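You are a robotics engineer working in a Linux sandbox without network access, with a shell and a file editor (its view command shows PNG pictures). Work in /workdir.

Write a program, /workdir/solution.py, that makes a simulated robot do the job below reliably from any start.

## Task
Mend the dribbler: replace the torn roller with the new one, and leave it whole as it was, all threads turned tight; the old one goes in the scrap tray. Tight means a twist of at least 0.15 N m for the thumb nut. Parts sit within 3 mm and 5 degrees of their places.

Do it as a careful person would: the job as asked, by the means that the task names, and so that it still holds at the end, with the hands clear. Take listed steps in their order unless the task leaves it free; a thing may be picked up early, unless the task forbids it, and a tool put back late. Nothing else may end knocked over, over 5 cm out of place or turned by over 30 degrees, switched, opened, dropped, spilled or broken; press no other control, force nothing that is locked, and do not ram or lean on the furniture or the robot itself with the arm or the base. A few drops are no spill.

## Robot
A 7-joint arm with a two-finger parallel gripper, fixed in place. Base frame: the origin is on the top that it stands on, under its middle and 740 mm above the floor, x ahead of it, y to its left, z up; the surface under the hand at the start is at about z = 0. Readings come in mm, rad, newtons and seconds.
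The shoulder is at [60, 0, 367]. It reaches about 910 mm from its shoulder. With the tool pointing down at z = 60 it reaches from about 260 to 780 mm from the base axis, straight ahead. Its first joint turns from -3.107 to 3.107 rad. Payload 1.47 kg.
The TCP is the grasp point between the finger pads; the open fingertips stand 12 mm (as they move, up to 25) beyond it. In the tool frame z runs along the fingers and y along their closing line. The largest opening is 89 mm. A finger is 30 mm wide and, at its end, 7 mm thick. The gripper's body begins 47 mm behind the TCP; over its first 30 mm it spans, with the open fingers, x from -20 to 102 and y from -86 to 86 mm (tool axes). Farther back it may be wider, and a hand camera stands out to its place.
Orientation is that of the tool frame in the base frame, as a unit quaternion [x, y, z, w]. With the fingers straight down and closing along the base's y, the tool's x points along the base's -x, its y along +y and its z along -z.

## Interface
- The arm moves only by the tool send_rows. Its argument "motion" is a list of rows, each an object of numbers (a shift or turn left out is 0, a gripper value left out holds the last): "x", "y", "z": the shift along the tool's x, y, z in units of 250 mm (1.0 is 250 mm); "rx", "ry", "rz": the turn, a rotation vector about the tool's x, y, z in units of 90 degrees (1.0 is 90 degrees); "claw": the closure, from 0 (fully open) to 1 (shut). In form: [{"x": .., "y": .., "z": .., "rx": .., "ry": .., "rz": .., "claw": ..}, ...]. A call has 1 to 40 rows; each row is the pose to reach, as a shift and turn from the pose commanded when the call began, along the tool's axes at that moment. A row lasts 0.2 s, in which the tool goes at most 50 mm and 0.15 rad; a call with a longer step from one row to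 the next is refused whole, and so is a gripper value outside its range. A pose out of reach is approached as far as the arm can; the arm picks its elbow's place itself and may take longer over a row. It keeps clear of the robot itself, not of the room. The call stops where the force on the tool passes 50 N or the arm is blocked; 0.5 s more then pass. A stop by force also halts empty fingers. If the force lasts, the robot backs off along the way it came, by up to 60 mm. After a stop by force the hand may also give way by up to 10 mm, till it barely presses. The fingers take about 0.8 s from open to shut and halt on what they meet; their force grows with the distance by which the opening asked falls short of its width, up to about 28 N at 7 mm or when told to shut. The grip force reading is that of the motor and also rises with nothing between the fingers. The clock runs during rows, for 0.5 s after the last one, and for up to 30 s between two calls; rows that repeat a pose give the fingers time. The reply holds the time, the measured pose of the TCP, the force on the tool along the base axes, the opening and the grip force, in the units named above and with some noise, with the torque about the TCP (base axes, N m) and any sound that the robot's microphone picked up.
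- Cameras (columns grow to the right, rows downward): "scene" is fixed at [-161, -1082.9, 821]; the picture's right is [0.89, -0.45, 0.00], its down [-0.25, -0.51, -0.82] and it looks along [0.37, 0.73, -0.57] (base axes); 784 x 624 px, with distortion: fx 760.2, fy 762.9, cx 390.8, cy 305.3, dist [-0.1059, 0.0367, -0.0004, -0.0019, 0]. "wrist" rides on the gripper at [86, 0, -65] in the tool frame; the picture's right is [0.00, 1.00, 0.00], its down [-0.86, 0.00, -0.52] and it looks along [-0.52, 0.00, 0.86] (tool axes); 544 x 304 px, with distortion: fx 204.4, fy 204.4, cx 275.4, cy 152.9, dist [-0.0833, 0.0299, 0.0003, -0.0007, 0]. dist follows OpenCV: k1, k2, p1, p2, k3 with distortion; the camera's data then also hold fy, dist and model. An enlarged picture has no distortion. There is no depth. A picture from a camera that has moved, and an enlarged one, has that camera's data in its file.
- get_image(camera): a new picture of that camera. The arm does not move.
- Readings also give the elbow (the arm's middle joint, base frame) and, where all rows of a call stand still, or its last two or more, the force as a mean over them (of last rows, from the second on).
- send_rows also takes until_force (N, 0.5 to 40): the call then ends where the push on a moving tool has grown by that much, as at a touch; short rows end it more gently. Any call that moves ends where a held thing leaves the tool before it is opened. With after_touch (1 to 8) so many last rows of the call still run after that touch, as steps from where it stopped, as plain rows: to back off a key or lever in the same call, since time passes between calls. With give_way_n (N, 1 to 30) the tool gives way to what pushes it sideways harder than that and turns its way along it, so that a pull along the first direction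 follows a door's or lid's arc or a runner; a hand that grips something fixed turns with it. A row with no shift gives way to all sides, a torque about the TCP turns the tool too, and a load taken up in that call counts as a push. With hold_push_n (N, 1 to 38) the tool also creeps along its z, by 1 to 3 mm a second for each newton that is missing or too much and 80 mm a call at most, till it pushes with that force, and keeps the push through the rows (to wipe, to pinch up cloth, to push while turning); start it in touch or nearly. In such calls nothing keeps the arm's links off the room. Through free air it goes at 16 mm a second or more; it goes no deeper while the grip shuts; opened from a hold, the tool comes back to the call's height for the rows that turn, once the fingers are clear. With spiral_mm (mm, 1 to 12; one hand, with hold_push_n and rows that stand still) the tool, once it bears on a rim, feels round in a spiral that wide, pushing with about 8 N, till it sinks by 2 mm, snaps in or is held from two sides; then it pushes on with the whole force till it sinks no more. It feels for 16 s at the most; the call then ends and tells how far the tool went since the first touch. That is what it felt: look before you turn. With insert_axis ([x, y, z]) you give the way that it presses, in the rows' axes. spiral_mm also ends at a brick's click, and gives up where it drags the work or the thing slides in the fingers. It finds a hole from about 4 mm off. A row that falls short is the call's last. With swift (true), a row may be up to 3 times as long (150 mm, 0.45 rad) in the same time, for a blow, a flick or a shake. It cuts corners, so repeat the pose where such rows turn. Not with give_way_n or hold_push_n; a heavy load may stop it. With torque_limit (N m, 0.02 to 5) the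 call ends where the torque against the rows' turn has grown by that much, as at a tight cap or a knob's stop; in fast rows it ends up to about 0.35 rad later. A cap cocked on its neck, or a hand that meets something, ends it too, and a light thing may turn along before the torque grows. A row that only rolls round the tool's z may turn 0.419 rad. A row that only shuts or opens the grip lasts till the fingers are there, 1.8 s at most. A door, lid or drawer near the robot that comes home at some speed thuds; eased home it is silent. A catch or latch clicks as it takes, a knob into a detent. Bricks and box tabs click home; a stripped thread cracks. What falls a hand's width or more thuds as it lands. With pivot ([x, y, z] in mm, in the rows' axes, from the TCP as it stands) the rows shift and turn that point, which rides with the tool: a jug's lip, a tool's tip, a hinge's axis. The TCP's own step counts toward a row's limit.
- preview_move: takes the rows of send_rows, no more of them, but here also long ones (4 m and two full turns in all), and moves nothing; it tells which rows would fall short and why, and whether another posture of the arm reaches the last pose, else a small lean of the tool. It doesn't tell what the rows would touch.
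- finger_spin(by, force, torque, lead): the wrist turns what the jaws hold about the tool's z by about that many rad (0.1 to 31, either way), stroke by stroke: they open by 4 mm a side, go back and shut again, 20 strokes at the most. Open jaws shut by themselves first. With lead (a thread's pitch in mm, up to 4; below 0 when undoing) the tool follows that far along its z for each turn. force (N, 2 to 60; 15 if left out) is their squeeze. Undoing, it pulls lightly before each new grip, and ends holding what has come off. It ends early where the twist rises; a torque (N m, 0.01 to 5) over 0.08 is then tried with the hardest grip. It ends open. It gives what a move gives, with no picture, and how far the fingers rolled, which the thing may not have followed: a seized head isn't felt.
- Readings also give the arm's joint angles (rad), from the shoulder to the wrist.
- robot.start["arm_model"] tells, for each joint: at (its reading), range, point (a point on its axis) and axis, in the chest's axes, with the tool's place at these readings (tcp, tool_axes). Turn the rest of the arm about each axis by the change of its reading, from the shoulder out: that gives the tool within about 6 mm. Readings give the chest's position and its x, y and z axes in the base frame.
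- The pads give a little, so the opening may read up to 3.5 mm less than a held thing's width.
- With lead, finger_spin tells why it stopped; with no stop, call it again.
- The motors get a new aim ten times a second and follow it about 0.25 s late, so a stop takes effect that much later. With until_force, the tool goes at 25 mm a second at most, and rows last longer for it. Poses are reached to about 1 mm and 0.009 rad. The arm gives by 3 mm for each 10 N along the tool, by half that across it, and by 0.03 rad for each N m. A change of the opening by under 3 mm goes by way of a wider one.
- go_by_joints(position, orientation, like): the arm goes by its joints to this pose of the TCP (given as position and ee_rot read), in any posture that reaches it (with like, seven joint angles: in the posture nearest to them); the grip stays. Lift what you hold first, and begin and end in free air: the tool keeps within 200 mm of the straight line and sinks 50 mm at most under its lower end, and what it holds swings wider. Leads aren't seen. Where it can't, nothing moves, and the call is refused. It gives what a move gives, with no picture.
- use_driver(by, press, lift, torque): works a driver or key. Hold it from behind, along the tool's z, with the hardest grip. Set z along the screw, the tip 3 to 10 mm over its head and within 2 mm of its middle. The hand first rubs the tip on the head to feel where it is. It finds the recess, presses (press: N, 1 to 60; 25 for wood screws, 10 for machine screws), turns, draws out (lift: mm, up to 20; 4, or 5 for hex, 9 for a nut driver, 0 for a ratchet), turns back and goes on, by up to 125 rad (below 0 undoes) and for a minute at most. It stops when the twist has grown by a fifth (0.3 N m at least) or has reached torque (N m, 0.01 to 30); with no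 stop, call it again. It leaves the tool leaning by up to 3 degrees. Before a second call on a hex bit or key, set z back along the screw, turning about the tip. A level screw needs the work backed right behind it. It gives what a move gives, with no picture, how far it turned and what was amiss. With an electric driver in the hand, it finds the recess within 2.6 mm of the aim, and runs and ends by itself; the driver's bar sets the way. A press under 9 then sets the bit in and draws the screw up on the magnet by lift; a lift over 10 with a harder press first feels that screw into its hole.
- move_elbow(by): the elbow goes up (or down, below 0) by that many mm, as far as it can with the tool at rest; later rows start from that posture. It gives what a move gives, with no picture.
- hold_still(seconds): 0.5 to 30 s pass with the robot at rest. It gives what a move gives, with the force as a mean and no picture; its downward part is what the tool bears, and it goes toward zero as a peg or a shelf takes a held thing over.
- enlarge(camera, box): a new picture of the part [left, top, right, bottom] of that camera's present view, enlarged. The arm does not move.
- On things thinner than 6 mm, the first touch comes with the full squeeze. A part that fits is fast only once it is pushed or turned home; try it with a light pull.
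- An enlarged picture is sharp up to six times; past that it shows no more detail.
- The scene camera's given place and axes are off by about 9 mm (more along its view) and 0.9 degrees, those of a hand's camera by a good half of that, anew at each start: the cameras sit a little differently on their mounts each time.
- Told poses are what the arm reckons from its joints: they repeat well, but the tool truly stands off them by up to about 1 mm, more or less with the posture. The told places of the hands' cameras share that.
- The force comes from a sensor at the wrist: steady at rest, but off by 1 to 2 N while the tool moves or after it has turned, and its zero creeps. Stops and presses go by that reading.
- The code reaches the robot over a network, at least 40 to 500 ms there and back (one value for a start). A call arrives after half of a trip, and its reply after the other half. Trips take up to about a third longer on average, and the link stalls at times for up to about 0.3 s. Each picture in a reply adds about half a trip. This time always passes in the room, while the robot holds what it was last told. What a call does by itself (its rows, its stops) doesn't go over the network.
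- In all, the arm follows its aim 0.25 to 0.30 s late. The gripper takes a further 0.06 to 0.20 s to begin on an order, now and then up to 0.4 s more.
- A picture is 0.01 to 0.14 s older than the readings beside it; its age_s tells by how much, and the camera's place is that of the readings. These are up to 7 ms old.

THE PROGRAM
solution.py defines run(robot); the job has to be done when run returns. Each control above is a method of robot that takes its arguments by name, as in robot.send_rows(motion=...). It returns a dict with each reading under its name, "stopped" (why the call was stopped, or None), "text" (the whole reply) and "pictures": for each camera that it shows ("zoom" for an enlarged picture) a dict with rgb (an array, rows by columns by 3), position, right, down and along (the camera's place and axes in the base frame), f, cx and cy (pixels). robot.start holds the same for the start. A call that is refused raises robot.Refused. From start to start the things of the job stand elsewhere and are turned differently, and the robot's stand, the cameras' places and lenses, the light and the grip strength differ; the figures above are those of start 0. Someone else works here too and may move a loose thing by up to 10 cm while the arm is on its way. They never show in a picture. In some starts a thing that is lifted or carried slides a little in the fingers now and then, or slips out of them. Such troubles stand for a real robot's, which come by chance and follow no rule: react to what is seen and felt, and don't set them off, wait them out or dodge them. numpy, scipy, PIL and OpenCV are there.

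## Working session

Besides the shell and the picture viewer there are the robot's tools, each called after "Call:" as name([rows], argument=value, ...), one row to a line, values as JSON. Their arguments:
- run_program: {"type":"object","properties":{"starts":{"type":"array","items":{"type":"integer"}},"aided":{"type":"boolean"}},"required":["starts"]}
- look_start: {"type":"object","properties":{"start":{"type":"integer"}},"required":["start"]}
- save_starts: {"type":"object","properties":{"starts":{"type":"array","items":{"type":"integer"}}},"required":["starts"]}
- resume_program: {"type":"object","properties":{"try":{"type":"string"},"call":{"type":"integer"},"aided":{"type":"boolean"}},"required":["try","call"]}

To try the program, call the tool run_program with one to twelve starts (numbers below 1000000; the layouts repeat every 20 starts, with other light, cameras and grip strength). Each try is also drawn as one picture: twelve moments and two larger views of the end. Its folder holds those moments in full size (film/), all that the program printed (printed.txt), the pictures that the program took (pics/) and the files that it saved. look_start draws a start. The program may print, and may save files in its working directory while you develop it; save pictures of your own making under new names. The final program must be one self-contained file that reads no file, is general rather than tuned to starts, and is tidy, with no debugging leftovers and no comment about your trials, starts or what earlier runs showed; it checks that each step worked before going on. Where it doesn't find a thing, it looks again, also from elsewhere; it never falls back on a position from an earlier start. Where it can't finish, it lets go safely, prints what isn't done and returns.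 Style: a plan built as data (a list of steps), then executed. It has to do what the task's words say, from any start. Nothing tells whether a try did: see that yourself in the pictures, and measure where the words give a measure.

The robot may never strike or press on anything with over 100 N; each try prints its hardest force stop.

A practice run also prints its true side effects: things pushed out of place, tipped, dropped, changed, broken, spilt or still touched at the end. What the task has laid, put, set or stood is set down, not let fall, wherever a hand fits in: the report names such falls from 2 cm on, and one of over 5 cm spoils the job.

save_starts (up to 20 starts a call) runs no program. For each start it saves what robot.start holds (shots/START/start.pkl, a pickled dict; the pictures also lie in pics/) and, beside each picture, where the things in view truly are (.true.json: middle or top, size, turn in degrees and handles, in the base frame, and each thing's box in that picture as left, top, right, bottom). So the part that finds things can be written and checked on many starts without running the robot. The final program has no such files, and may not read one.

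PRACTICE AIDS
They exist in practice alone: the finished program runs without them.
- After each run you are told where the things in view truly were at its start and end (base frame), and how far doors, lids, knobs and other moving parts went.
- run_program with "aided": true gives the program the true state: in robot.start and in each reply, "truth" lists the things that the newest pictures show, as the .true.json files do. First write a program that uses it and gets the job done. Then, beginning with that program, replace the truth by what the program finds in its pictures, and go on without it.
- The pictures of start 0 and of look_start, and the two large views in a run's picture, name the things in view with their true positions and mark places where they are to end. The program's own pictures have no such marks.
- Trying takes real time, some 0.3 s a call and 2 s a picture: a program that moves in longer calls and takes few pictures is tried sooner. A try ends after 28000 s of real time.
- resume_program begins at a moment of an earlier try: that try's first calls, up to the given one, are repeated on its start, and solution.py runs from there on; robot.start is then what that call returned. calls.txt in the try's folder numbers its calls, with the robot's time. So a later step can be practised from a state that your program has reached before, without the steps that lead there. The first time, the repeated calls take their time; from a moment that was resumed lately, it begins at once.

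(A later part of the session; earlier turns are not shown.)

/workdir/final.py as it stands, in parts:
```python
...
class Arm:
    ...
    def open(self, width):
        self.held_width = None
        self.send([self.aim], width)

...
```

```bash
cd /workdir; python3 - <<'E'
import json,numpy as np
L=[json.loads(l) for l in open('runs/029_start468/log.jsonl')]
for r in L[155:190]:
    if r['position']: print(r['n'],r['tag'][-44:],r['position'],'j',np.round(r['joint angles'],2).tolist(),'F',r['contact_force'],(r['stopped'] or '')[:20],r['heard'] or '')
for d in ('468','456','474'):
  L=[json.loads(l) for l in open(f'runs/029_start{d}/log.jsonl')]
  for i,r in enumerate(L):
    if r['position'] and 'torque_limit' in r['opt'] and (r['stopped'] or 'twist' in r['tag']):
        T=' '.join(f"{t['centre'][2]} y{t['yaw']:.0f}" for t in r['truth'] or [] if 'nut' in t['name'] and 'centre' in t)
        print(d,r['n'],r['tag'][-16:],'z',r['position'][2],'w',r['grip_width'],'g',r['gripper_force'],'Tz',L[i-1]['wrist_torque'][2],r['wrist_torque'][2],L[i+1]['wrist_torque'][2],r['opt'].get('torque_limit',''),(r['stopped'] or '')[8:17],T,r['heard'] or '')
E
```

```text
156 spoil.to_height [37.3, -549.9, 155.2] j [-1.06, 0.52, -0.44, 2.01, -0.52, 0.62, -1.33] F [-0.2, 0.2, 0.3]  
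157 spoil [37.6, -550.0, 154.8] j [-1.52, 0.5, -0.1, 1.9, 0.08, 0.75, -1.97] F [0.3, 0.2, 0.0]  
158 spoil.tilt_of.rest [37.2, -549.9, 154.8] j [-1.52, 0.5, -0.1, 1.9, 0.08, 0.75, -1.97] F [0.3, 0.2, -0.1]  
159 scrap._e.examine.look_round.travel [142.4, -345.2, 154.9] j [-1.34, -0.04, 0.0, 2.66, 0.0, 0.51, -2.0] F [-0.1, 0.1, -0.2]  
161 scrap._e.examine.look_round.travel [142.4, -346.2, 154.6] j [-1.32, -0.03, -0.02, 2.66, 0.0, 0.51, 0.0] F [-0.2, 0.2, -0.5]  
163 scrap._e.examine.look_round.travel [142.2, -345.9, 154.8] j [-1.31, -0.03, -0.02, 2.66, -0.0, 0.51, 2.0] F [-1.2, 0.2, -0.9]  
165 ne.search_part.search.view_from_above.travel [141.8, -346.0, 300.4] j [-1.11, -0.37, -0.22, 2.48, -0.09, 1.02, 0.07] F [-0.2, 0.1, -0.5]  
168 scrap._e.examine.look_round.travel.to_height [142.8, -345.6, 344.8] j [-1.1, -0.41, -0.21, 2.38, -0.09, 1.16, 0.08] F [-0.3, 0.2, -0.1]  
169 scrap._e.examine.look_round.travel [481.7, -63.4, 345.6] j [-0.26, -0.16, 0.11, 2.16, 0.01, 1.14, -1.35] F [0.0, 0.3, 0.1]  
170 scrap._e.examine.look_round.travel [574.8, 13.5, 345.6] j [-0.15, 0.14, 0.2, 1.82, -0.04, 1.18, -1.83] F [-0.5, 0.4, -0.7] stopped in row 7: th 
171 recover.open [571.2, 11.9, 341.5] j [-0.16, 0.13, 0.19, 1.84, -0.03, 1.17, -1.83] F [-7.8, -0.9, -3.2]  
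172 scrap._e.examine.look_round.travel [579.2, 17.8, 296.6] j [-0.16, 0.15, 0.2, 1.97, -0.04, 0.96, -1.88] F [-7.5, -0.7, 2.0] stopped in row 3: th 
173 recover.open [574.5, 17.3, 296.0] j [-0.15, 0.15, 0.2, 1.96, -0.04, 0.99, -1.87] F [-11.1, -1.9, -3.9]  
174 scrap._e.examine.look_round.travel [578.5, 17.9, 295.5] j [-0.16, 0.14, 0.2, 1.98, -0.04, 0.95, -1.89] F [-0.3, 0.2, -1.5] stopped in row 2: th 
175 recover.open [575.9, 17.7, 292.0] j [-0.16, 0.14, 0.2, 1.99, -0.04, 0.95, -1.89] F [-7.3, -1.4, -3.7]  
176 scrap._e.examine.look_round.travel [579.1, 17.4, 291.9] j [-0.15, 0.14, 0.2, 2.0, -0.05, 0.92, -1.89] F [-1.3, 0.9, -1.4] stopped in row 2: th 
177 recover.open [576.2, 16.5, 286.7] j [-0.16, 0.14, 0.2, 2.02, -0.05, 0.9, -1.89] F [-8.6, -1.8, -4.4]  
178 scrap._e.examine.look_round.travel [579.1, 16.7, 288.7] j [-0.16, 0.14, 0.2, 2.02, -0.06, 0.9, -1.9] F [-0.6, 0.2, -1.0] stopped in row 2: th 
179 recover.open [578.6, 17.1, 288.7] j [-0.16, 0.14, 0.2, 2.02, -0.06, 0.9, -1.9] F [-2.8, 0.0, -1.7]  
180 scrap._e.examine.look_round.travel [582.7, 20.6, 273.3] j [-0.15, 0.18, 0.2, 2.02, -0.07, 0.87, -1.9] F [-0.5, 0.2, -2.0] stopped in row 3: th 
181 recover.open [580.9, 19.8, 278.3] j [-0.15, 0.15, 0.2, 2.03, -0.07, 0.86, -1.91] F [-6.3, -1.6, -3.3]  
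182 withdraw.open [578.2, 18.7, 275.0] j [-0.15, 0.15, 0.2, 2.05, -0.07, 0.85, -1.92] F [-5.8, -0.9, -3.0]  
183 withdraw.to_height [575.3, 17.5, 280.1] j [-0.14, 0.16, 0.2, 2.0, -0.09, 0.93, -1.9] F [-26.5, -4.7, 2.8]  
184 il.take.take_loose.approach.travel.to_height [572.7, 22.0, 337.9] j [-0.13, 0.15, 0.21, 1.83, -0.1, 1.18, -1.9] F [-22.2, 0.7, -13.8]  
185 spoil.take.take_loose.approach.travel [282.6, -354.9, 354.3] j [-0.71, -0.19, -0.27, 2.15, -0.06, 1.18, -0.42] F [0.3, 0.3, -0.3]  
186 spoil.take.take_loose.approach.travel [192.1, -468.1, 355.0] j [-0.87, 0.04, -0.43, 1.92, 0.02, 1.18, -0.01] F [-0.4, 0.4, -0.5]  
187 spoil.take.take_loose.approach.travel [191.3, -468.3, 165.7] j [-0.9, 0.32, -0.4, 2.17, 0.19, 0.68, -0.13] F [-0.2, 0.3, -0.6]  
189 spoil.take.take_loose.approach [191.2, -468.8, 107.9] j [-0.98, 0.45, -0.3, 2.18, 0.25, 0.54, -0.18] F [-0.4, 0.3, -0.5]  
468 749 start_nut.roll z 130.7 w 23.9 g 27.9 Tz 0.02 0.09 0.11 0.1 in row 8: 108.0 y138 
468 758 un_down_nut.roll z 129.2 w 23.9 g 28.2 Tz -0.01 0.1 0.11 0.13 in row 8: 108.0 y-31 
468 763 t.twist_nut.roll z 125.2 w 23.9 g 28.1 Tz 0.02 0.07 0.06 0.22  108.0 y-76 
468 768 t.twist_nut.roll z 124.9 w 23.9 g 28.1 Tz -0.01 0.08 0.07 0.27  108.0 y-121 
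468 773 t.twist_nut.roll z 125.2 w 23.9 g 28.5 Tz 0.0 0.03 0.01 0.18  108.0 y-132 
468 779 un_down_nut.roll z 129.0 w 23.9 g 27.9 Tz -0.02 0.11 0.12 0.13 in row 9: 107.0 y56 
468 787 t.twist_nut.roll z 125.1 w 23.6 g 28.0 Tz 0.03 0.08 0.06 0.22  107.0 y12 
468 792 t.twist_nut.roll z 125.0 w 23.9 g 28.3 Tz 0.0 0.09 0.07 0.27  107.0 y-33 
468 797 t.twist_nut.roll z 125.7 w 23.9 g 28.6 Tz 0.01 0.04 0.02 0.18  107.0 y-44 
468 803 un_down_nut.roll z 129.3 w 23.9 g 28.2 Tz -0.02 0.11 0.11 0.13 in row 8: 107.0 y148 
468 811 t.twist_nut.roll z 125.3 w 23.6 g 28.0 Tz 0.01 0.09 0.07 0.22  106.0 y104 
468 816 t.twist_nut.roll z 125.0 w 23.9 g 27.8 Tz 0.02 0.08 0.07 0.27  106.0 y60 
468 821 t.twist_nut.roll z 125.7 w 23.6 g 27.8 Tz 0.02 0.03 0.02 0.18  106.0 y48 
468 827 un_down_nut.roll z 129.1 w 23.6 g 28.1 Tz -0.01 0.11 0.13 0.13 in row 8: 106.0 y-123 
468 835 t.twist_nut.roll z 125.8 w 23.6 g 28.4 Tz 0.03 0.08 0.06 0.22  106.0 y-168 
468 840 t.twist_nut.roll z 125.5 w 23.9 g 27.7 Tz -0.01 0.09 0.07 0.27  106.0 y148 
468 845 t.twist_nut.roll z 125.4 w 23.6 g 28.2 Tz 0.01 0.02 0.01 0.18  106.0 y136 
468 851 un_down_nut.roll z 129.7 w 23.6 g 27.8 Tz -0.03 0.1 0.11 0.13 in row 8: 105.0 y-21 
468 859 t.twist_nut.roll z 125.0 w 23.6 g 27.6 Tz 0.04 0.08 0.06 0.22  105.0 y-65 
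468 864 t.twist_nut.roll z 125.2 w 23.9 g 28.1 Tz 0.03 0.07 0.07 0.27  105.0 y-109 
468 869 t.twist_nut.roll z 125.7 w 23.6 g 27.9 Tz 0.03 0.02 0.01 0.18  105.0 y-120 
468 875 un_down_nut.roll z 128.8 w 23.6 g 27.9 Tz -0.03 0.12 0.13 0.13 in row 8: 105.0 y78 
468 883 t.twist_nut.roll z 125.8 w 23.9 g 28.3 Tz 0.03 0.07 0.06 0.22  105.0 y34 
468 888 t.twist_nut.roll z 125.3 w 23.9 g 28.2 Tz 0.04 0.04 0.07 0.27  105.0 y-11 
468 894 t.twist_nut.roll z 125.3 w 23.6 g 28.0 Tz 0.0 0.03 0.01 0.18  105.0 y-22 
468 900 un_down_nut.roll z 129.3 w 23.9 g 27.9 Tz -0.05 0.17 0.15 0.13 in row 9: 104.0 y159 
456 799 un_down_nut.roll z 125.2 w 23.6 g 28.0 Tz 0.0 -0.03 0.0 0.13 in row 8: 104.0 y111 
456 804 t.twist_nut.roll z 126.1 w 23.9 g 27.7 Tz 0.01 -0.11 -0.02 0.22 in row 14 104.0 y97 
456 809 t.twist_nut.roll z 125.6 w 23.9 g 27.4 Tz -0.04 0.12 0.01 0.27  104.0 y92 
456 814 t.twist_nut.roll z 125.2 w 23.9 g 27.7 Tz -0.05 0.13 0.0 0.18  104.0 y91 
456 820 un_down_nut.roll z 129.1 w 23.6 g 27.9 Tz 0.0 -0.1 0.01 0.13 in row 2: 104.0 y102 
456 828 t.twist_nut.roll z 126.0 w 23.6 g 27.2 Tz 0.04 -0.06 0.01 0.22 in row 15 104.0 y99 
456 833 t.twist_nut.roll z 125.7 w 23.9 g 27.6 Tz 0.01 0.12 0.01 0.27  104.0 y92 
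456 838 t.twist_nut.roll z 125.5 w 23.6 g 28.1 Tz -0.05 -0.15 0.01 0.18 in row 3: 104.0 y92 
474 705 un_down_nut.roll z 124.9 w 23.9 g 27.7 Tz 0.02 -0.13 -0.01 0.13 in row 9: 104.0 y108 
474 710 t.twist_nut.roll z 125.9 w 23.9 g 27.7 Tz -0.01 -0.16 0.0 0.22 in row 20 104.0 y98 
474 715 t.twist_nut.roll z 125.6 w 23.9 g 27.9 Tz -0.01 0.2 0.0 0.27  104.0 y93 
474 720 t.twist_nut.roll z 125.2 w 23.9 g 28.2 Tz -0.07 0.12 0.0 0.18  104.0 y93 
474 726 un_down_nut.roll z 129.2 w 23.9 g 27.8 Tz -0.04 -0.17 0.0 0.13 in row 2: 104.0 y96 
474 734 t.twist_nut.roll z 125.8 w 23.9 g 27.7 Tz -0.08 0.16 0.0 0.22  104.0 y92 
474 739 t.twist_nut.roll z 125.8 w 23.6 g 27.6 Tz 0.02 0.14 0.0 0.27  104.0 y89 
474 744 t.twist_nut.roll z 125.7 w 23.6 g 28.4 Tz 0.06 -0.03 -0.01 0.18 in row 2: 104.0 y89 
```

View /workdir/runs/029_start468/film.png

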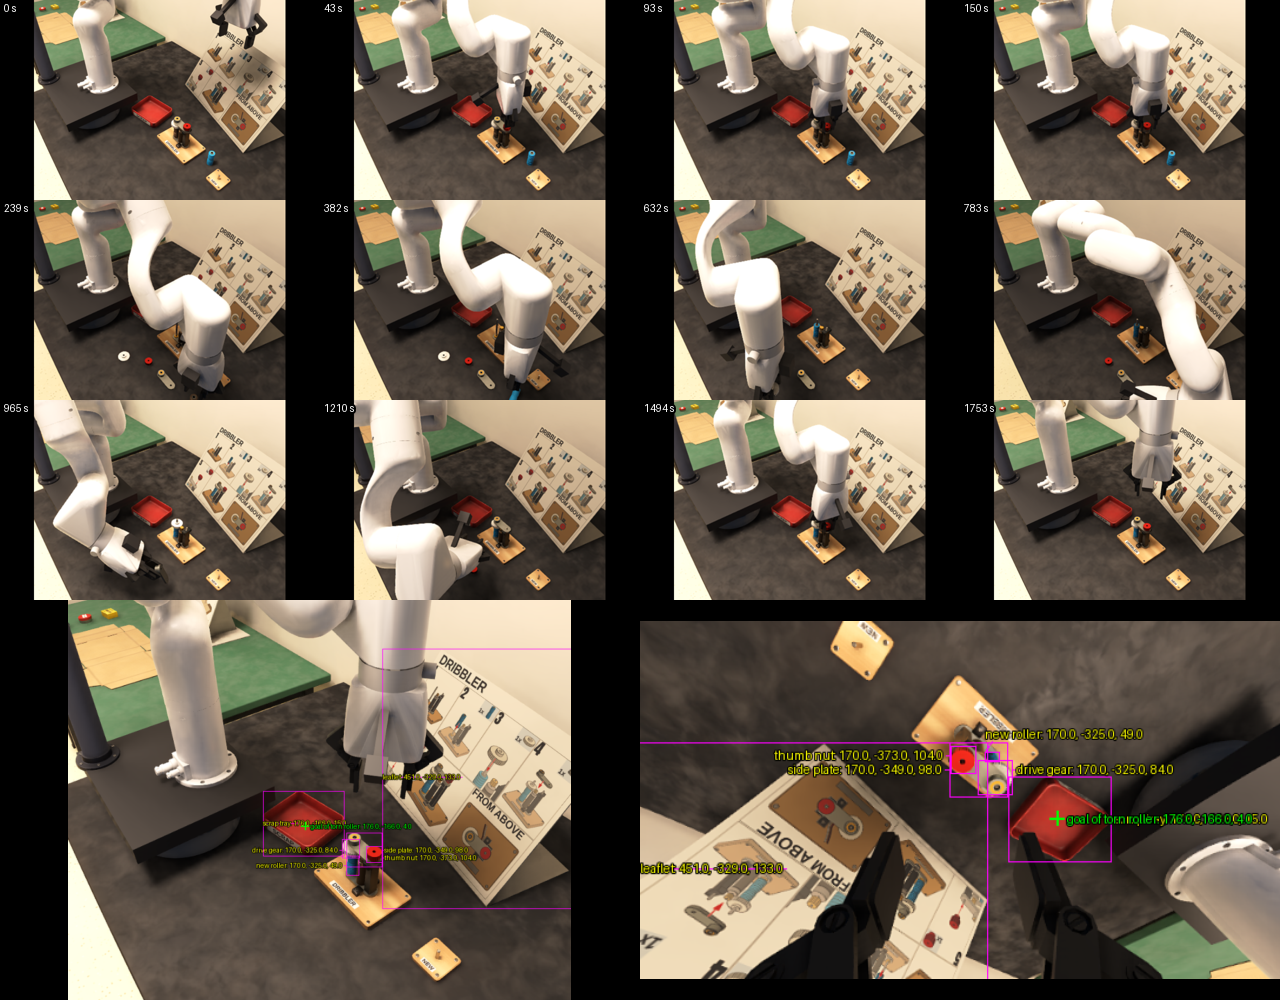

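```bash
cd /workdir; ls; wc -l sol_*.py final.py; cat mk.sh; cat devtest.py; cat devlog.py
```

```text
__pycache__
ana.py
bak
blu.py
cls.py
devlog.py
devtest.py
devtest_cycle.py
e1.py
e10.py
e11.py
e12.py
e13.py
e14.py
e15.py
e16.py
e2.py
e3.py
e4.py
e5.py
e6.py
e7.py
e8.py
e9.py
ed.py
elb.py
far.py
far0.txt
far1.txt
far2.py
final.py
fix.pkl
gather.py
ik.py
joints.py
leaf.py
leaf2.py
leaf3.py
lib0.py
m.png
mapchk.py
mk.sh
mont.py
moved.py
nutturn.py
pics
room.py
runs
shots
show.py
shp.py
slides.py
slips.py
sol_job.py
sol_robot.py
sol_vision.py
solution.py
start0
t1.py
t2.py
t3.py
t4.py
t5.py
t6.py
t7.py
t8.py
t9.py
tab.py
vis0.py
vis1.py
   755 sol_job.py
   310 sol_robot.py
   334 sol_vision.py
  1399 final.py
  2798 total
cat sol_vision.py sol_robot.py sol_job.py > final.py
if [ "$1" = final ]; then cp final.py solution.py; else cat final.py devlog.py > solution.py; fi
python3 -c "import solution"; wc -l final.py

# ---- test: lay parts the wrong way up, then let the program cope
def tilt_of(job,part):
    job.arm.rest()
    return [(t['tilt'],[int(x) for x in t['centre']]) for t in job.arm.robot.last['truth'] or [] if t['name']==part.name]
def spoil(job, part, times):
    job.take(part)
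    _, spot, yaw = job.turning_place(part, FALLEN[part][-1])
    job.set_down(spot, yaw - (job.hold.turn if part.length else 0))
    p=spot
    for k in range(times):
        if part in (NEW,TORN):
            a=job.arm; job.travel(p,yaw,0,36); a.move(a.aim[0],lean=SLANT); a.move(p+145*UP-16*tool_axes(yaw,SLANT)[:,2]); a.to_height(45)
            a.grip(20); a.to_height(90); a.move(a.aim[0],lean=SLANT-np.pi/2); a.feel_to(15,4); a.open(36); a.to_height(155); a.move(a.aim[0],lean=0)
        else:
            shape = replace(part, corner_at={NUT: -1, GEAR: 2, PLATE: 8}[part], turn=1.92 if part is PLATE else np.pi/2, width=25 if part is PLATE else part.width)
            if k: shape = replace(FALLEN[part][1], corner_at=-3)
            job.tip(Lie(shape, p, yaw))
        t=tilt_of(job,part)
        if t: p=np.array(t[0][1])*FLAT+(0 if k or part is not NUT else -3)*heading(yaw)
    print('spoiled',part.name,t,end='; ')
    job.lose(part, job.middle()+np.r_[np.random.uniform(-60,60,2),0])
_ex=Job.examine
def _e(s,part):
    _ex(s,part); l=s.loose[part]
    print('ex',([part]+FALLEN[part]).index(l.shape),'true',[t[0] for t in tilt_of(s,part)],'n',s.arm.robot.n,end='; ')
Job.examine=_e
def once(part,times):
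    done=[]
    def f(job):
        if not done:
            done.append(1); print(); spoil(job,part,times)
    return Step('spoil '+part.name,f)
def before(title,step): PLAN.insert([p[0] for p in PLAN].index(title),step)
before("put the torn roller in the scrap tray",once(TORN,1))
before("fit the new roller",once(NEW,1))
before("fit the drive gear",once(GEAR,2))
before("fit the side plate",once(PLATE,1))
before("start the thumb nut on its thread",once(NUT,2))


# ---- development logging (not part of the final program)
import json, sys, traceback
class Log:
    def __init__(s,robot): s.robot=robot; s.start=robot.start; s.Refused=robot.Refused; s.f=open('log.jsonl','w'); s.n=0; s.last=robot.start
    def __getattr__(s,name):
        def f(**k):
            st=[x.name for x in traceback.extract_stack() if x.name not in('run','attempt','carry_out','f','send','send_rows','_run','<lambda>','<genexpr>','more','move')]
            tag='.'.join(st[st.index('run0')+1:] if 'run0' in st else st[-4:])
            r=getattr(s.robot,name)(**k); s.n+=1
            if 'position' in r: s.last=r
            pic=None
            for c,p in r.get('pictures',{}).items():
                pic=f'p{s.n:03d}_{tag}'
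                cv2.imwrite(pic+'.png',p['rgb'][:,:,::-1])
                json.dump(dict(cam={a:(b.tolist() if hasattr(b,'tolist') else b) for a,b in p.items() if a!='rgb'},camera=k.get('camera'),truth=r.get('truth'),pos=s.last['position'],q=s.last['ee_rot'],w=s.last['grip_width'],fix=JOB[0].eyes.corrections['wrist'].tolist()),open(pic+'.json','w'))
            s.f.write(json.dumps(dict(n=s.n,call=name,tag=tag,pic=pic,opt={a:b for a,b in k.items() if a!='motion'},**{a:r.get(a) for a in ('time','position','ee_rot','grip_width','gripper_force','contact_force','wrist_torque','joint angles','stopped','truth')},heard=[l for l in r['text'].split('\n') if 'heard' in l or 'sound' in l]))+'\n'); s.f.flush()
            return r
        return f
JOB=[]
_init=Job.__init__
def _i(s,r): JOB.append(s); _init(s,r)
Job.__init__=_i
_match=View.match
def _m(s,outline,near,reach,*a,**k):
    r=_match(s,outline,near,reach,*a,**k)
    open('match.txt','a').write(f"{JOB[0].arm.robot.n} {len(outline)} near {np.round(near,1)} d {np.round((r.place-near)[:2],1)} yaw {np.degrees(r.yaw):.1f} q {r.score:.2f}\n"); return r
View.match=_m
_run=run
def run0(robot): _run(robot)
def run(robot):
    L=Log(robot)
    try: run0(L)
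    except Exception: print(traceback.format_exc()[-900:])
    print('t',L.last['time'],'calls',L.n)
```

```bash
cd /workdir; cat sol_vision.py
```

```text
"""Mend the dribbler: take it apart, scrap the torn roller, fit the new one, build it up again.

Lengths are in mm and angles in rad, in the base frame. A part's place is the foot of its bore.
"""
from collections import namedtuple
from dataclasses import dataclass, replace
from itertools import cycle

import cv2
import numpy as np
from scipy import ndimage
from scipy.optimize import least_squares, minimize
from scipy.spatial.transform import Rotation

UP = np.array([0.0, 0.0, 1.0])
FLAT = np.array([1.0, 1.0, 0.0])
ALL_ROUND = np.radians(np.arange(0, 360, 6))

Pose = namedtuple("Pose", "place yaw")
Sighting = namedtuple("Sighting", "place yaw score")
Lie = namedtuple("Lie", "shape place yaw")      # how and where a loose part lies


class Failure(Exception):
    """A step did not work."""


# ---------------------------------------------------------------- geometry

def wrap(angle):
    return (angle + np.pi) % (2 * np.pi) - np.pi


def heading(yaw):
    return np.array([np.cos(yaw), np.sin(yaw), 0.0])


def bearing(vector):
    return np.arctan2(vector[1], vector[0])


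def apart(a, b):
    """Distance over the table."""
    return np.linalg.norm((a - b) * FLAT, axis=-1)


def turned(yaw):
    return Rotation.from_rotvec(yaw * UP).as_matrix()


def tool_axes(yaw, lean=0.0):
    """Fingers down with the camera's side toward yaw; lean tips them toward that side."""
    return turned(yaw) @ np.diag([1.0, -1.0, -1.0]) @ Rotation.from_rotvec([0, lean, 0]).as_matrix()


def within(points, pose, half):
    """Whether points lie over a rectangle of the given half sides."""
    return np.all(abs((points - pose.place) @ turned(pose.yaw))[..., :2] < half, axis=-1)


def grid(centre, reach, step):
    """A level square of points around the centre."""
    ticks = np.arange(-(reach // step), reach // step + 1) * step
    x, y = np.meshgrid(ticks, ticks, indexing="ij")
    return centre + np.stack([x, y, 0 * x], axis=-1)


# An outline is a list of points on a thing's edges, each with the edge's direction and a bulge:
# the flank of a cylinder is given by its axis, and appears that far to the side.

def arc(radius, z, count, x=0.0, span=2 * np.pi):
    a = (np.arange(count) + 0.5 - count / 2) * span / count
    return np.c_[x + radius * np.cos(a), radius * np.sin(a), z + 0 * a, -np.sin(a), np.cos(a), 0 * a, 0 * a]


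def line(start, end, count=16, bulge=0.0):
    start, way = np.array(start, float), np.subtract(end, start)
    along = (np.arange(count)[:, None] + 0.5) / count
    return np.c_[start + along * way, np.tile([*way / np.linalg.norm(way), bulge], (count, 1))]


def rectangle(half_x, half_y, z, corner, x=0.0):
    a, b = half_x - corner, half_y - corner
    return np.vstack([line([x - a, s * half_y, z], [x + a, s * half_y, z]) for s in (1, -1)]
                     + [line([x + s * half_x, -b, z], [x + s * half_x, b, z]) for s in (1, -1)])


def tipped(outline, angle, lift, x=0.0):
    """An outline turned about y, so that its x side goes down, then shifted."""
    turn = Rotation.from_rotvec([0, angle, 0]).as_matrix()
    return np.c_[outline[:, :3] @ turn.T + [x, 0, lift], outline[:, 3:6] @ turn.T, outline[:, 6]]


def lying(*pieces):
    """Cylinders on one level axis, each given by its radius and the x of its ends."""
    edges = []
    for radius, start, end in pieces:
        edges += [arc(radius, -x, int(radius * 1.5), span=2.2) for x in (start, end)]
        edges += [line([0, 0, -start], [0, 0, -end], int(end - start), side * radius) for side in (1, -1)]
    return tipped(np.vstack(edges), -np.pi / 2, max(pieces)[0])


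# ---------------------------------------------------------------- the things of the job

@dataclass(frozen=True, eq=False)
class Part:
    """A part, or the shape that it has when it lies the wrong way up."""
    name: str
    outline: np.ndarray
    colour: str
    width: float            # between the fingers
    height: float
    hang: float             # the TCP's height over the part's foot in an upright grip
    seat: tuple             # its place on the dribbler: along from the shaft, and height
    length: float = 0.0     # how far it runs toward its yaw, unless it is round
    clarity: float = 0.5    # the least agreement of its outline with a picture
    corner_at: float = 0.0  # where the corners of slanted fingers go, toward its yaw
    turn: float = np.pi / 2  # the turn that takes it toward upright

    def yaws(self, degrees):
        """Changes of yaw to try, up to so many degrees either way."""
        return np.radians(np.arange(-degrees, degrees + 1, 3) if self.length else [0])


STUD = 48.0                 # from the shaft to the stud
PIN_TOP = 104.0             # height of the shaft and the stud
PITCH = 0.8
THREAD = 4.8                # the nut's way down the stud
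BUSH = np.vstack([arc(10, 15, 32), arc(7.3, 15, 24), arc(3.2, 15, 24)])
SLAB = np.vstack([arc(2.8, 0, 24, STUD), arc(12.5, 0, 20, STUD, np.pi)]
                 + [line([12, y, 0], [STUD, y, 0]) for y in (12.5, -12.5)])
UNDERSIDE = np.vstack([SLAB, arc(3.2, 0, 24), arc(-12.5, 0, 20, span=np.pi)])
ROLLER_END = np.vstack([arc(10, 54, 32), arc(5.7, 56, 24), arc(3.15, 56, 24)])

NUT = Part("thumb nut", np.vstack([arc(11.7, 16, 48), arc(2.75, 16, 24)]),
           "red", width=24, height=16, hang=29.5, seat=(STUD, 96))
PLATE = Part("side plate", np.vstack([BUSH, tipped(SLAB, 0, 5)]),
             "pale", width=20, height=15, hang=31, seat=(0, 91), length=STUD)
GEAR = Part("drive gear", np.vstack([arc(18.9, 8.5, 40), arc(7.5, 13, 20), arc(3.2, 13, 24)]),
            "pale", width=37, height=13, hang=24.5, seat=(0, 77), clarity=0.4)
TORN = Part("torn roller", ROLLER_END, "pale", width=20, height=56, hang=59, seat=(0, 21))
NEW = Part("new roller", ROLLER_END, "blue", width=20, height=56, hang=59, seat=(0, 21))

# The other ways in which a part can lie. One on its side has its foot toward its yaw.
FALLEN = {
    NUT: [replace(NUT, outline=np.vstack([arc(11.7, 10, 48), arc(7.5, 16, 24), arc(3.2, 16, 24)]), hang=25.5),
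          replace(NUT, outline=lying((11.7, -5, 5), (7.3, 8, 11)), height=24, length=6, clarity=0.4,
                  corner_at=-4),
          replace(NUT, outline=tipped(NUT.outline, -0.93, 6, 8.8), height=22, length=1, corner_at=-2, turn=0.93)],
    GEAR: [replace(GEAR, outline=np.vstack([arc(18.9, 13, 40), arc(3.2, 13, 24)]), corner_at=3),
           replace(GEAR, outline=lying((19, -4, 4.5), (7.5, -8.5, -4)), height=38, hang=33, length=1, corner_at=-8)],
    PLATE: [replace(PLATE, outline=tipped(UNDERSIDE, slope, lift), width=25, hang=27, corner_at=8, turn=1.92)
            for slope, lift in ((0, 15), (0.19, 16.5))],
    **{roller: [replace(roller, outline=lying((10, -16, 36)), height=20, hang=26, length=30, corner_at=4)]
       for roller in (TORN, NEW)},
}

BOARD_HALF, BOARD_TOP = (75, 50), 11.5
BOARD = rectangle(*BOARD_HALF, BOARD_TOP, 6, x=25 - STUD)    # around the stud's foot
TRAY_HALF, TRAY_FLOOR, TRAY_RIM = (66, 56), 4.0, 30.0
TRAY = rectangle(*TRAY_HALF, TRAY_RIM, 16)
LEAFLET_HALF, LEAFLET_DEPTH, LEAFLET_TOP = 213, 193, np.array([0, 153, 263])     # from its lower edge's middle
LEAFLET = np.vstack([line([-LEAFLET_HALF, 0, 0], [LEAFLET_HALF, 0, 0], 32)]
                    + [line([x, 0, 0], LEAFLET_TOP + [x, 0, 0], 24) for x in (-LEAFLET_HALF, LEAFLET_HALF)])


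def board_of(dribbler):
    return Pose(dribbler.place + 25 * heading(dribbler.yaw), dribbler.yaw)


# ---------------------------------------------------------------- pictures

def camera_axes(picture):
    return np.array([picture["right"], picture["down"], picture["along"]], float)


class View:
    """A picture with its camera.

    The correction is a shift and a turn of the camera in its own axes, then a shift in the base frame.
    """

    def __init__(self, picture, correction):
        axes = camera_axes(picture)
        self.picture = picture
        self.position = picture["position"] + correction[:3] @ axes + correction[6:]
        self.axes = Rotation.from_rotvec(correction[3:6]).as_matrix() @ axes
        self.focal = np.array([picture["f"], picture.get("fy", picture["f"])])
        self.centre = np.array([picture["cx"], picture["cy"]])
        self.distortion = picture.get("dist", np.zeros(5))
        self.size = np.array(picture["rgb"].shape[1::-1])

    def project(self, points):
        local = (points - self.position) @ self.axes.T
        depth = np.maximum(local[..., 2], 1e-3)
        x, y = np.clip(local[..., 0] / depth, -3, 3), np.clip(local[..., 1] / depth, -3, 3)
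        k1, k2, p1, p2, k3 = self.distortion
        r = x * x + y * y
        bent = [x * k + 2 * p1 * x * y + p2 * (r + 2 * x * x), y * k + p1 * (r + 2 * y * y) + 2 * p2 * x * y]
        return np.stack(bent, axis=-1) * self.focal + self.centre

    def scale(self, point):
        """Pixels per mm at a point."""
        return self.focal[0] / max((point - self.position) @ self.axes[2], 50.0)

    def shows(self, points):
        pixels = self.project(points)
        return np.all((pixels > 1) & (pixels < self.size - 2), axis=-1)

    def sample(self, image, points):
        """The image's values where a two-dimensional array of points appears."""
        pixels = self.project(points).astype(np.float32)
        return cv2.remap(image.astype(np.float32, copy=False), pixels[..., 0], pixels[..., 1], cv2.INTER_LINEAR)

    def coloured(self, colour):
        """Mask of a colour, judged against the dark grey table that fills the picture's darker part."""
        rgb = cv2.GaussianBlur(self.picture["rgb"].astype(np.float32), (0, 0), 0.8) + 5
        level = rgb.max(axis=2)
        table = np.median(rgb[level <= np.percentile(level, 45)], axis=0)
        r, g, b = np.moveaxis(rgb * table.mean() / table, 2, 0)
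        return {"red": (r - g > 0.2 * r + 8) & (g - b < 0.45 * (r - g)),
                "blue": b - r > 0.3 * b + 8,
                "pale": level > 1.2 * table.max()}[colour]

    def share(self, colour, points):
        """The share of a two-dimensional array of points that shows a colour."""
        return self.sample(self.coloured(colour), points).mean()

    def patch_sizes(self, colour):
        """For each pixel in or by a patch of a colour, the patch's area."""
        patches, _ = ndimage.label(ndimage.binary_dilation(self.coloured(colour), iterations=2))
        return np.bincount(patches.ravel())[patches] * (patches > 0)

    def edges(self, blur, power=1.0):
        """Edge directions as doubled angles; with power 1 all clear edges count alike."""
        image = cv2.GaussianBlur(np.sqrt(self.picture["rgb"].astype(np.float32) + 8), (0, 0), max(blur, 1.0))
        gx, gy = cv2.Sobel(image, -1, 1, 0), cv2.Sobel(image, -1, 0, 1)
        energy = (gx * gx + gy * gy).sum(axis=2)
        doubled = np.dstack([(gx * gx - gy * gy).sum(axis=2), (2 * gx * gy).sum(axis=2)])
        return (doubled / ((energy + 9 * np.median(energy) + 1e-4) ** power)[..., None]).astype(np.float32)

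    def agreement(self, edges, outline, places, axes):
        """How well the outline lies on the picture's edges at each of the places."""
        points, ways = outline[:, :3] @ axes.T, outline[:, 3:6] @ axes.T
        aside = np.cross(ways, places.mean(axis=0) + points - self.position)
        points = points + outline[:, 6:] * aside / np.linalg.norm(aside, axis=1, keepdims=True)
        scores = []
        for batch in np.array_split(places, len(places) // 4000 + 1):
            spots = batch[:, None] + points
            way = self.project(spots + 0.1 * ways) - self.project(spots)
            angle = 2 * np.arctan2(way[..., 1], way[..., 0])
            found = self.sample(edges, spots)
            scores.append(-(found[..., 0] * np.cos(angle) + found[..., 1] * np.sin(angle)).mean(axis=1))
        return np.concatenate(scores)

    def guesses(self, outline, places, yaws, blur, count):
        """The best few poses of an outline that lie well apart."""
        if not len(places):
            return []
        edges = self.edges(blur)
        scores = np.array([self.agreement(edges, outline, places, turned(yaw)) for yaw in yaws])
        best, found = scores.max(axis=0), []
        while len(found) < count and best.max() > 0:
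            i = best.argmax()
            found.append(Sighting(places[i], yaws[scores[:, i].argmax()], best[i]))
            best[apart(places, places[i]) < 20] = 0
        return found

    def match(self, outline, near, reach, yaws=(0.0,), step=0.8):
        """The outline's best pose within reach of a place, at that place's height."""
        blur = 0.55 * step * self.scale(near + outline[:, :3].mean(axis=0))
        first = self.guesses(outline, grid(near, reach, step).reshape(-1, 3), yaws, blur, 1)
        if not first:
            return Sighting(near, yaws[0], 0.0)
        sharp = self.edges(blur * 2 / 3, 0.7)

        def pose(x):
            return first[0].place + [x[0], x[1], 0], first[0].yaw + (x[2] / 30 if len(x) > 2 else 0)

        def misfit(x):
            place, yaw = pose(x)
            return -self.agreement(sharp, outline, place[None], turned(yaw))[0]

        place, yaw = pose(descend(misfit, 2 if len(yaws) == 1 else 3, step / 2))
        return Sighting(place, yaw, self.agreement(self.edges(blur), outline, place[None], turned(yaw))[0])

    def identify(self, shapes, near, reach):
        """How a part lies near a place, if it does: the shape that accounts for the most of the sharp edges."""
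        sharp, tried = self.edges(0.3 * self.scale(near), 0.6), []
        for shape in shapes:
            place, yaw, _ = self.match(shape.outline, near, reach, ALL_ROUND if shape.length else [0.0], 1.6)
            tried.append((shape, self.match(shape.outline, place, 2, yaw + shape.yaws(3))))
            if shape.length:
                far_end = place + shape.length * heading(yaw)
                tried.append((shape, self.match(shape.outline, far_end, 11, yaw + np.pi + shape.yaws(3))))
        merits = [self.agreement(sharp, shape.outline, found.place[None], turned(found.yaw))[0]
                  * np.sqrt(len(shape.outline)) for shape, found in tried]
        shape, (place, yaw, score) = tried[np.argmax(merits)]
        body = place + np.linspace(0, shape.length * heading(yaw) + shape.height * UP, 12)[:, None] + arc(8, 0, 8)[:, :3]
        blue = self.share("blue", body) > 0.25      # only the colour tells one roller from the other
        return Lie(shape, place, yaw) if score > shape.clarity and blue == (shape.colour == "blue") else None

    def spot(self, outline, colour, height, centre, reach, step, yaws=(0.0,), count=1, allowed=None):
        """Guesses for a thing that shows a colour at a height over its place."""
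        places = grid(centre, reach, step)
        places = places[self.sample(self.patch_sizes(colour) > 0, places + height * UP) > 0.5]
        if allowed:
            places = places[allowed(places)]
        return self.guesses(outline, places, yaws, 0.5 * step * self.scale(centre), count)


class Views(View):
    """Several pictures of one place, judged together."""

    def __init__(self, views):
        self.views = views
        self.scale = views[0].scale

    def share(self, colour, points):
        return np.mean([view.share(colour, points) for view in self.views])

    def edges(self, blur, power=1.0):
        return [view.edges(blur, power) for view in self.views]

    def agreement(self, edges, outline, places, axes):
        return np.mean([view.agreement(own, outline, places, axes) for view, own in zip(self.views, edges)], axis=0)


def descend(cost, count, step):
    """The nearest minimum of a cost of some numbers, starting from zero."""
    simplex = np.vstack([np.zeros(count), step * np.eye(count)])
    return minimize(cost, simplex[0], method="Nelder-Mead",
                    options=dict(initial_simplex=simplex, xatol=0.02, fatol=1e-3)).x
```

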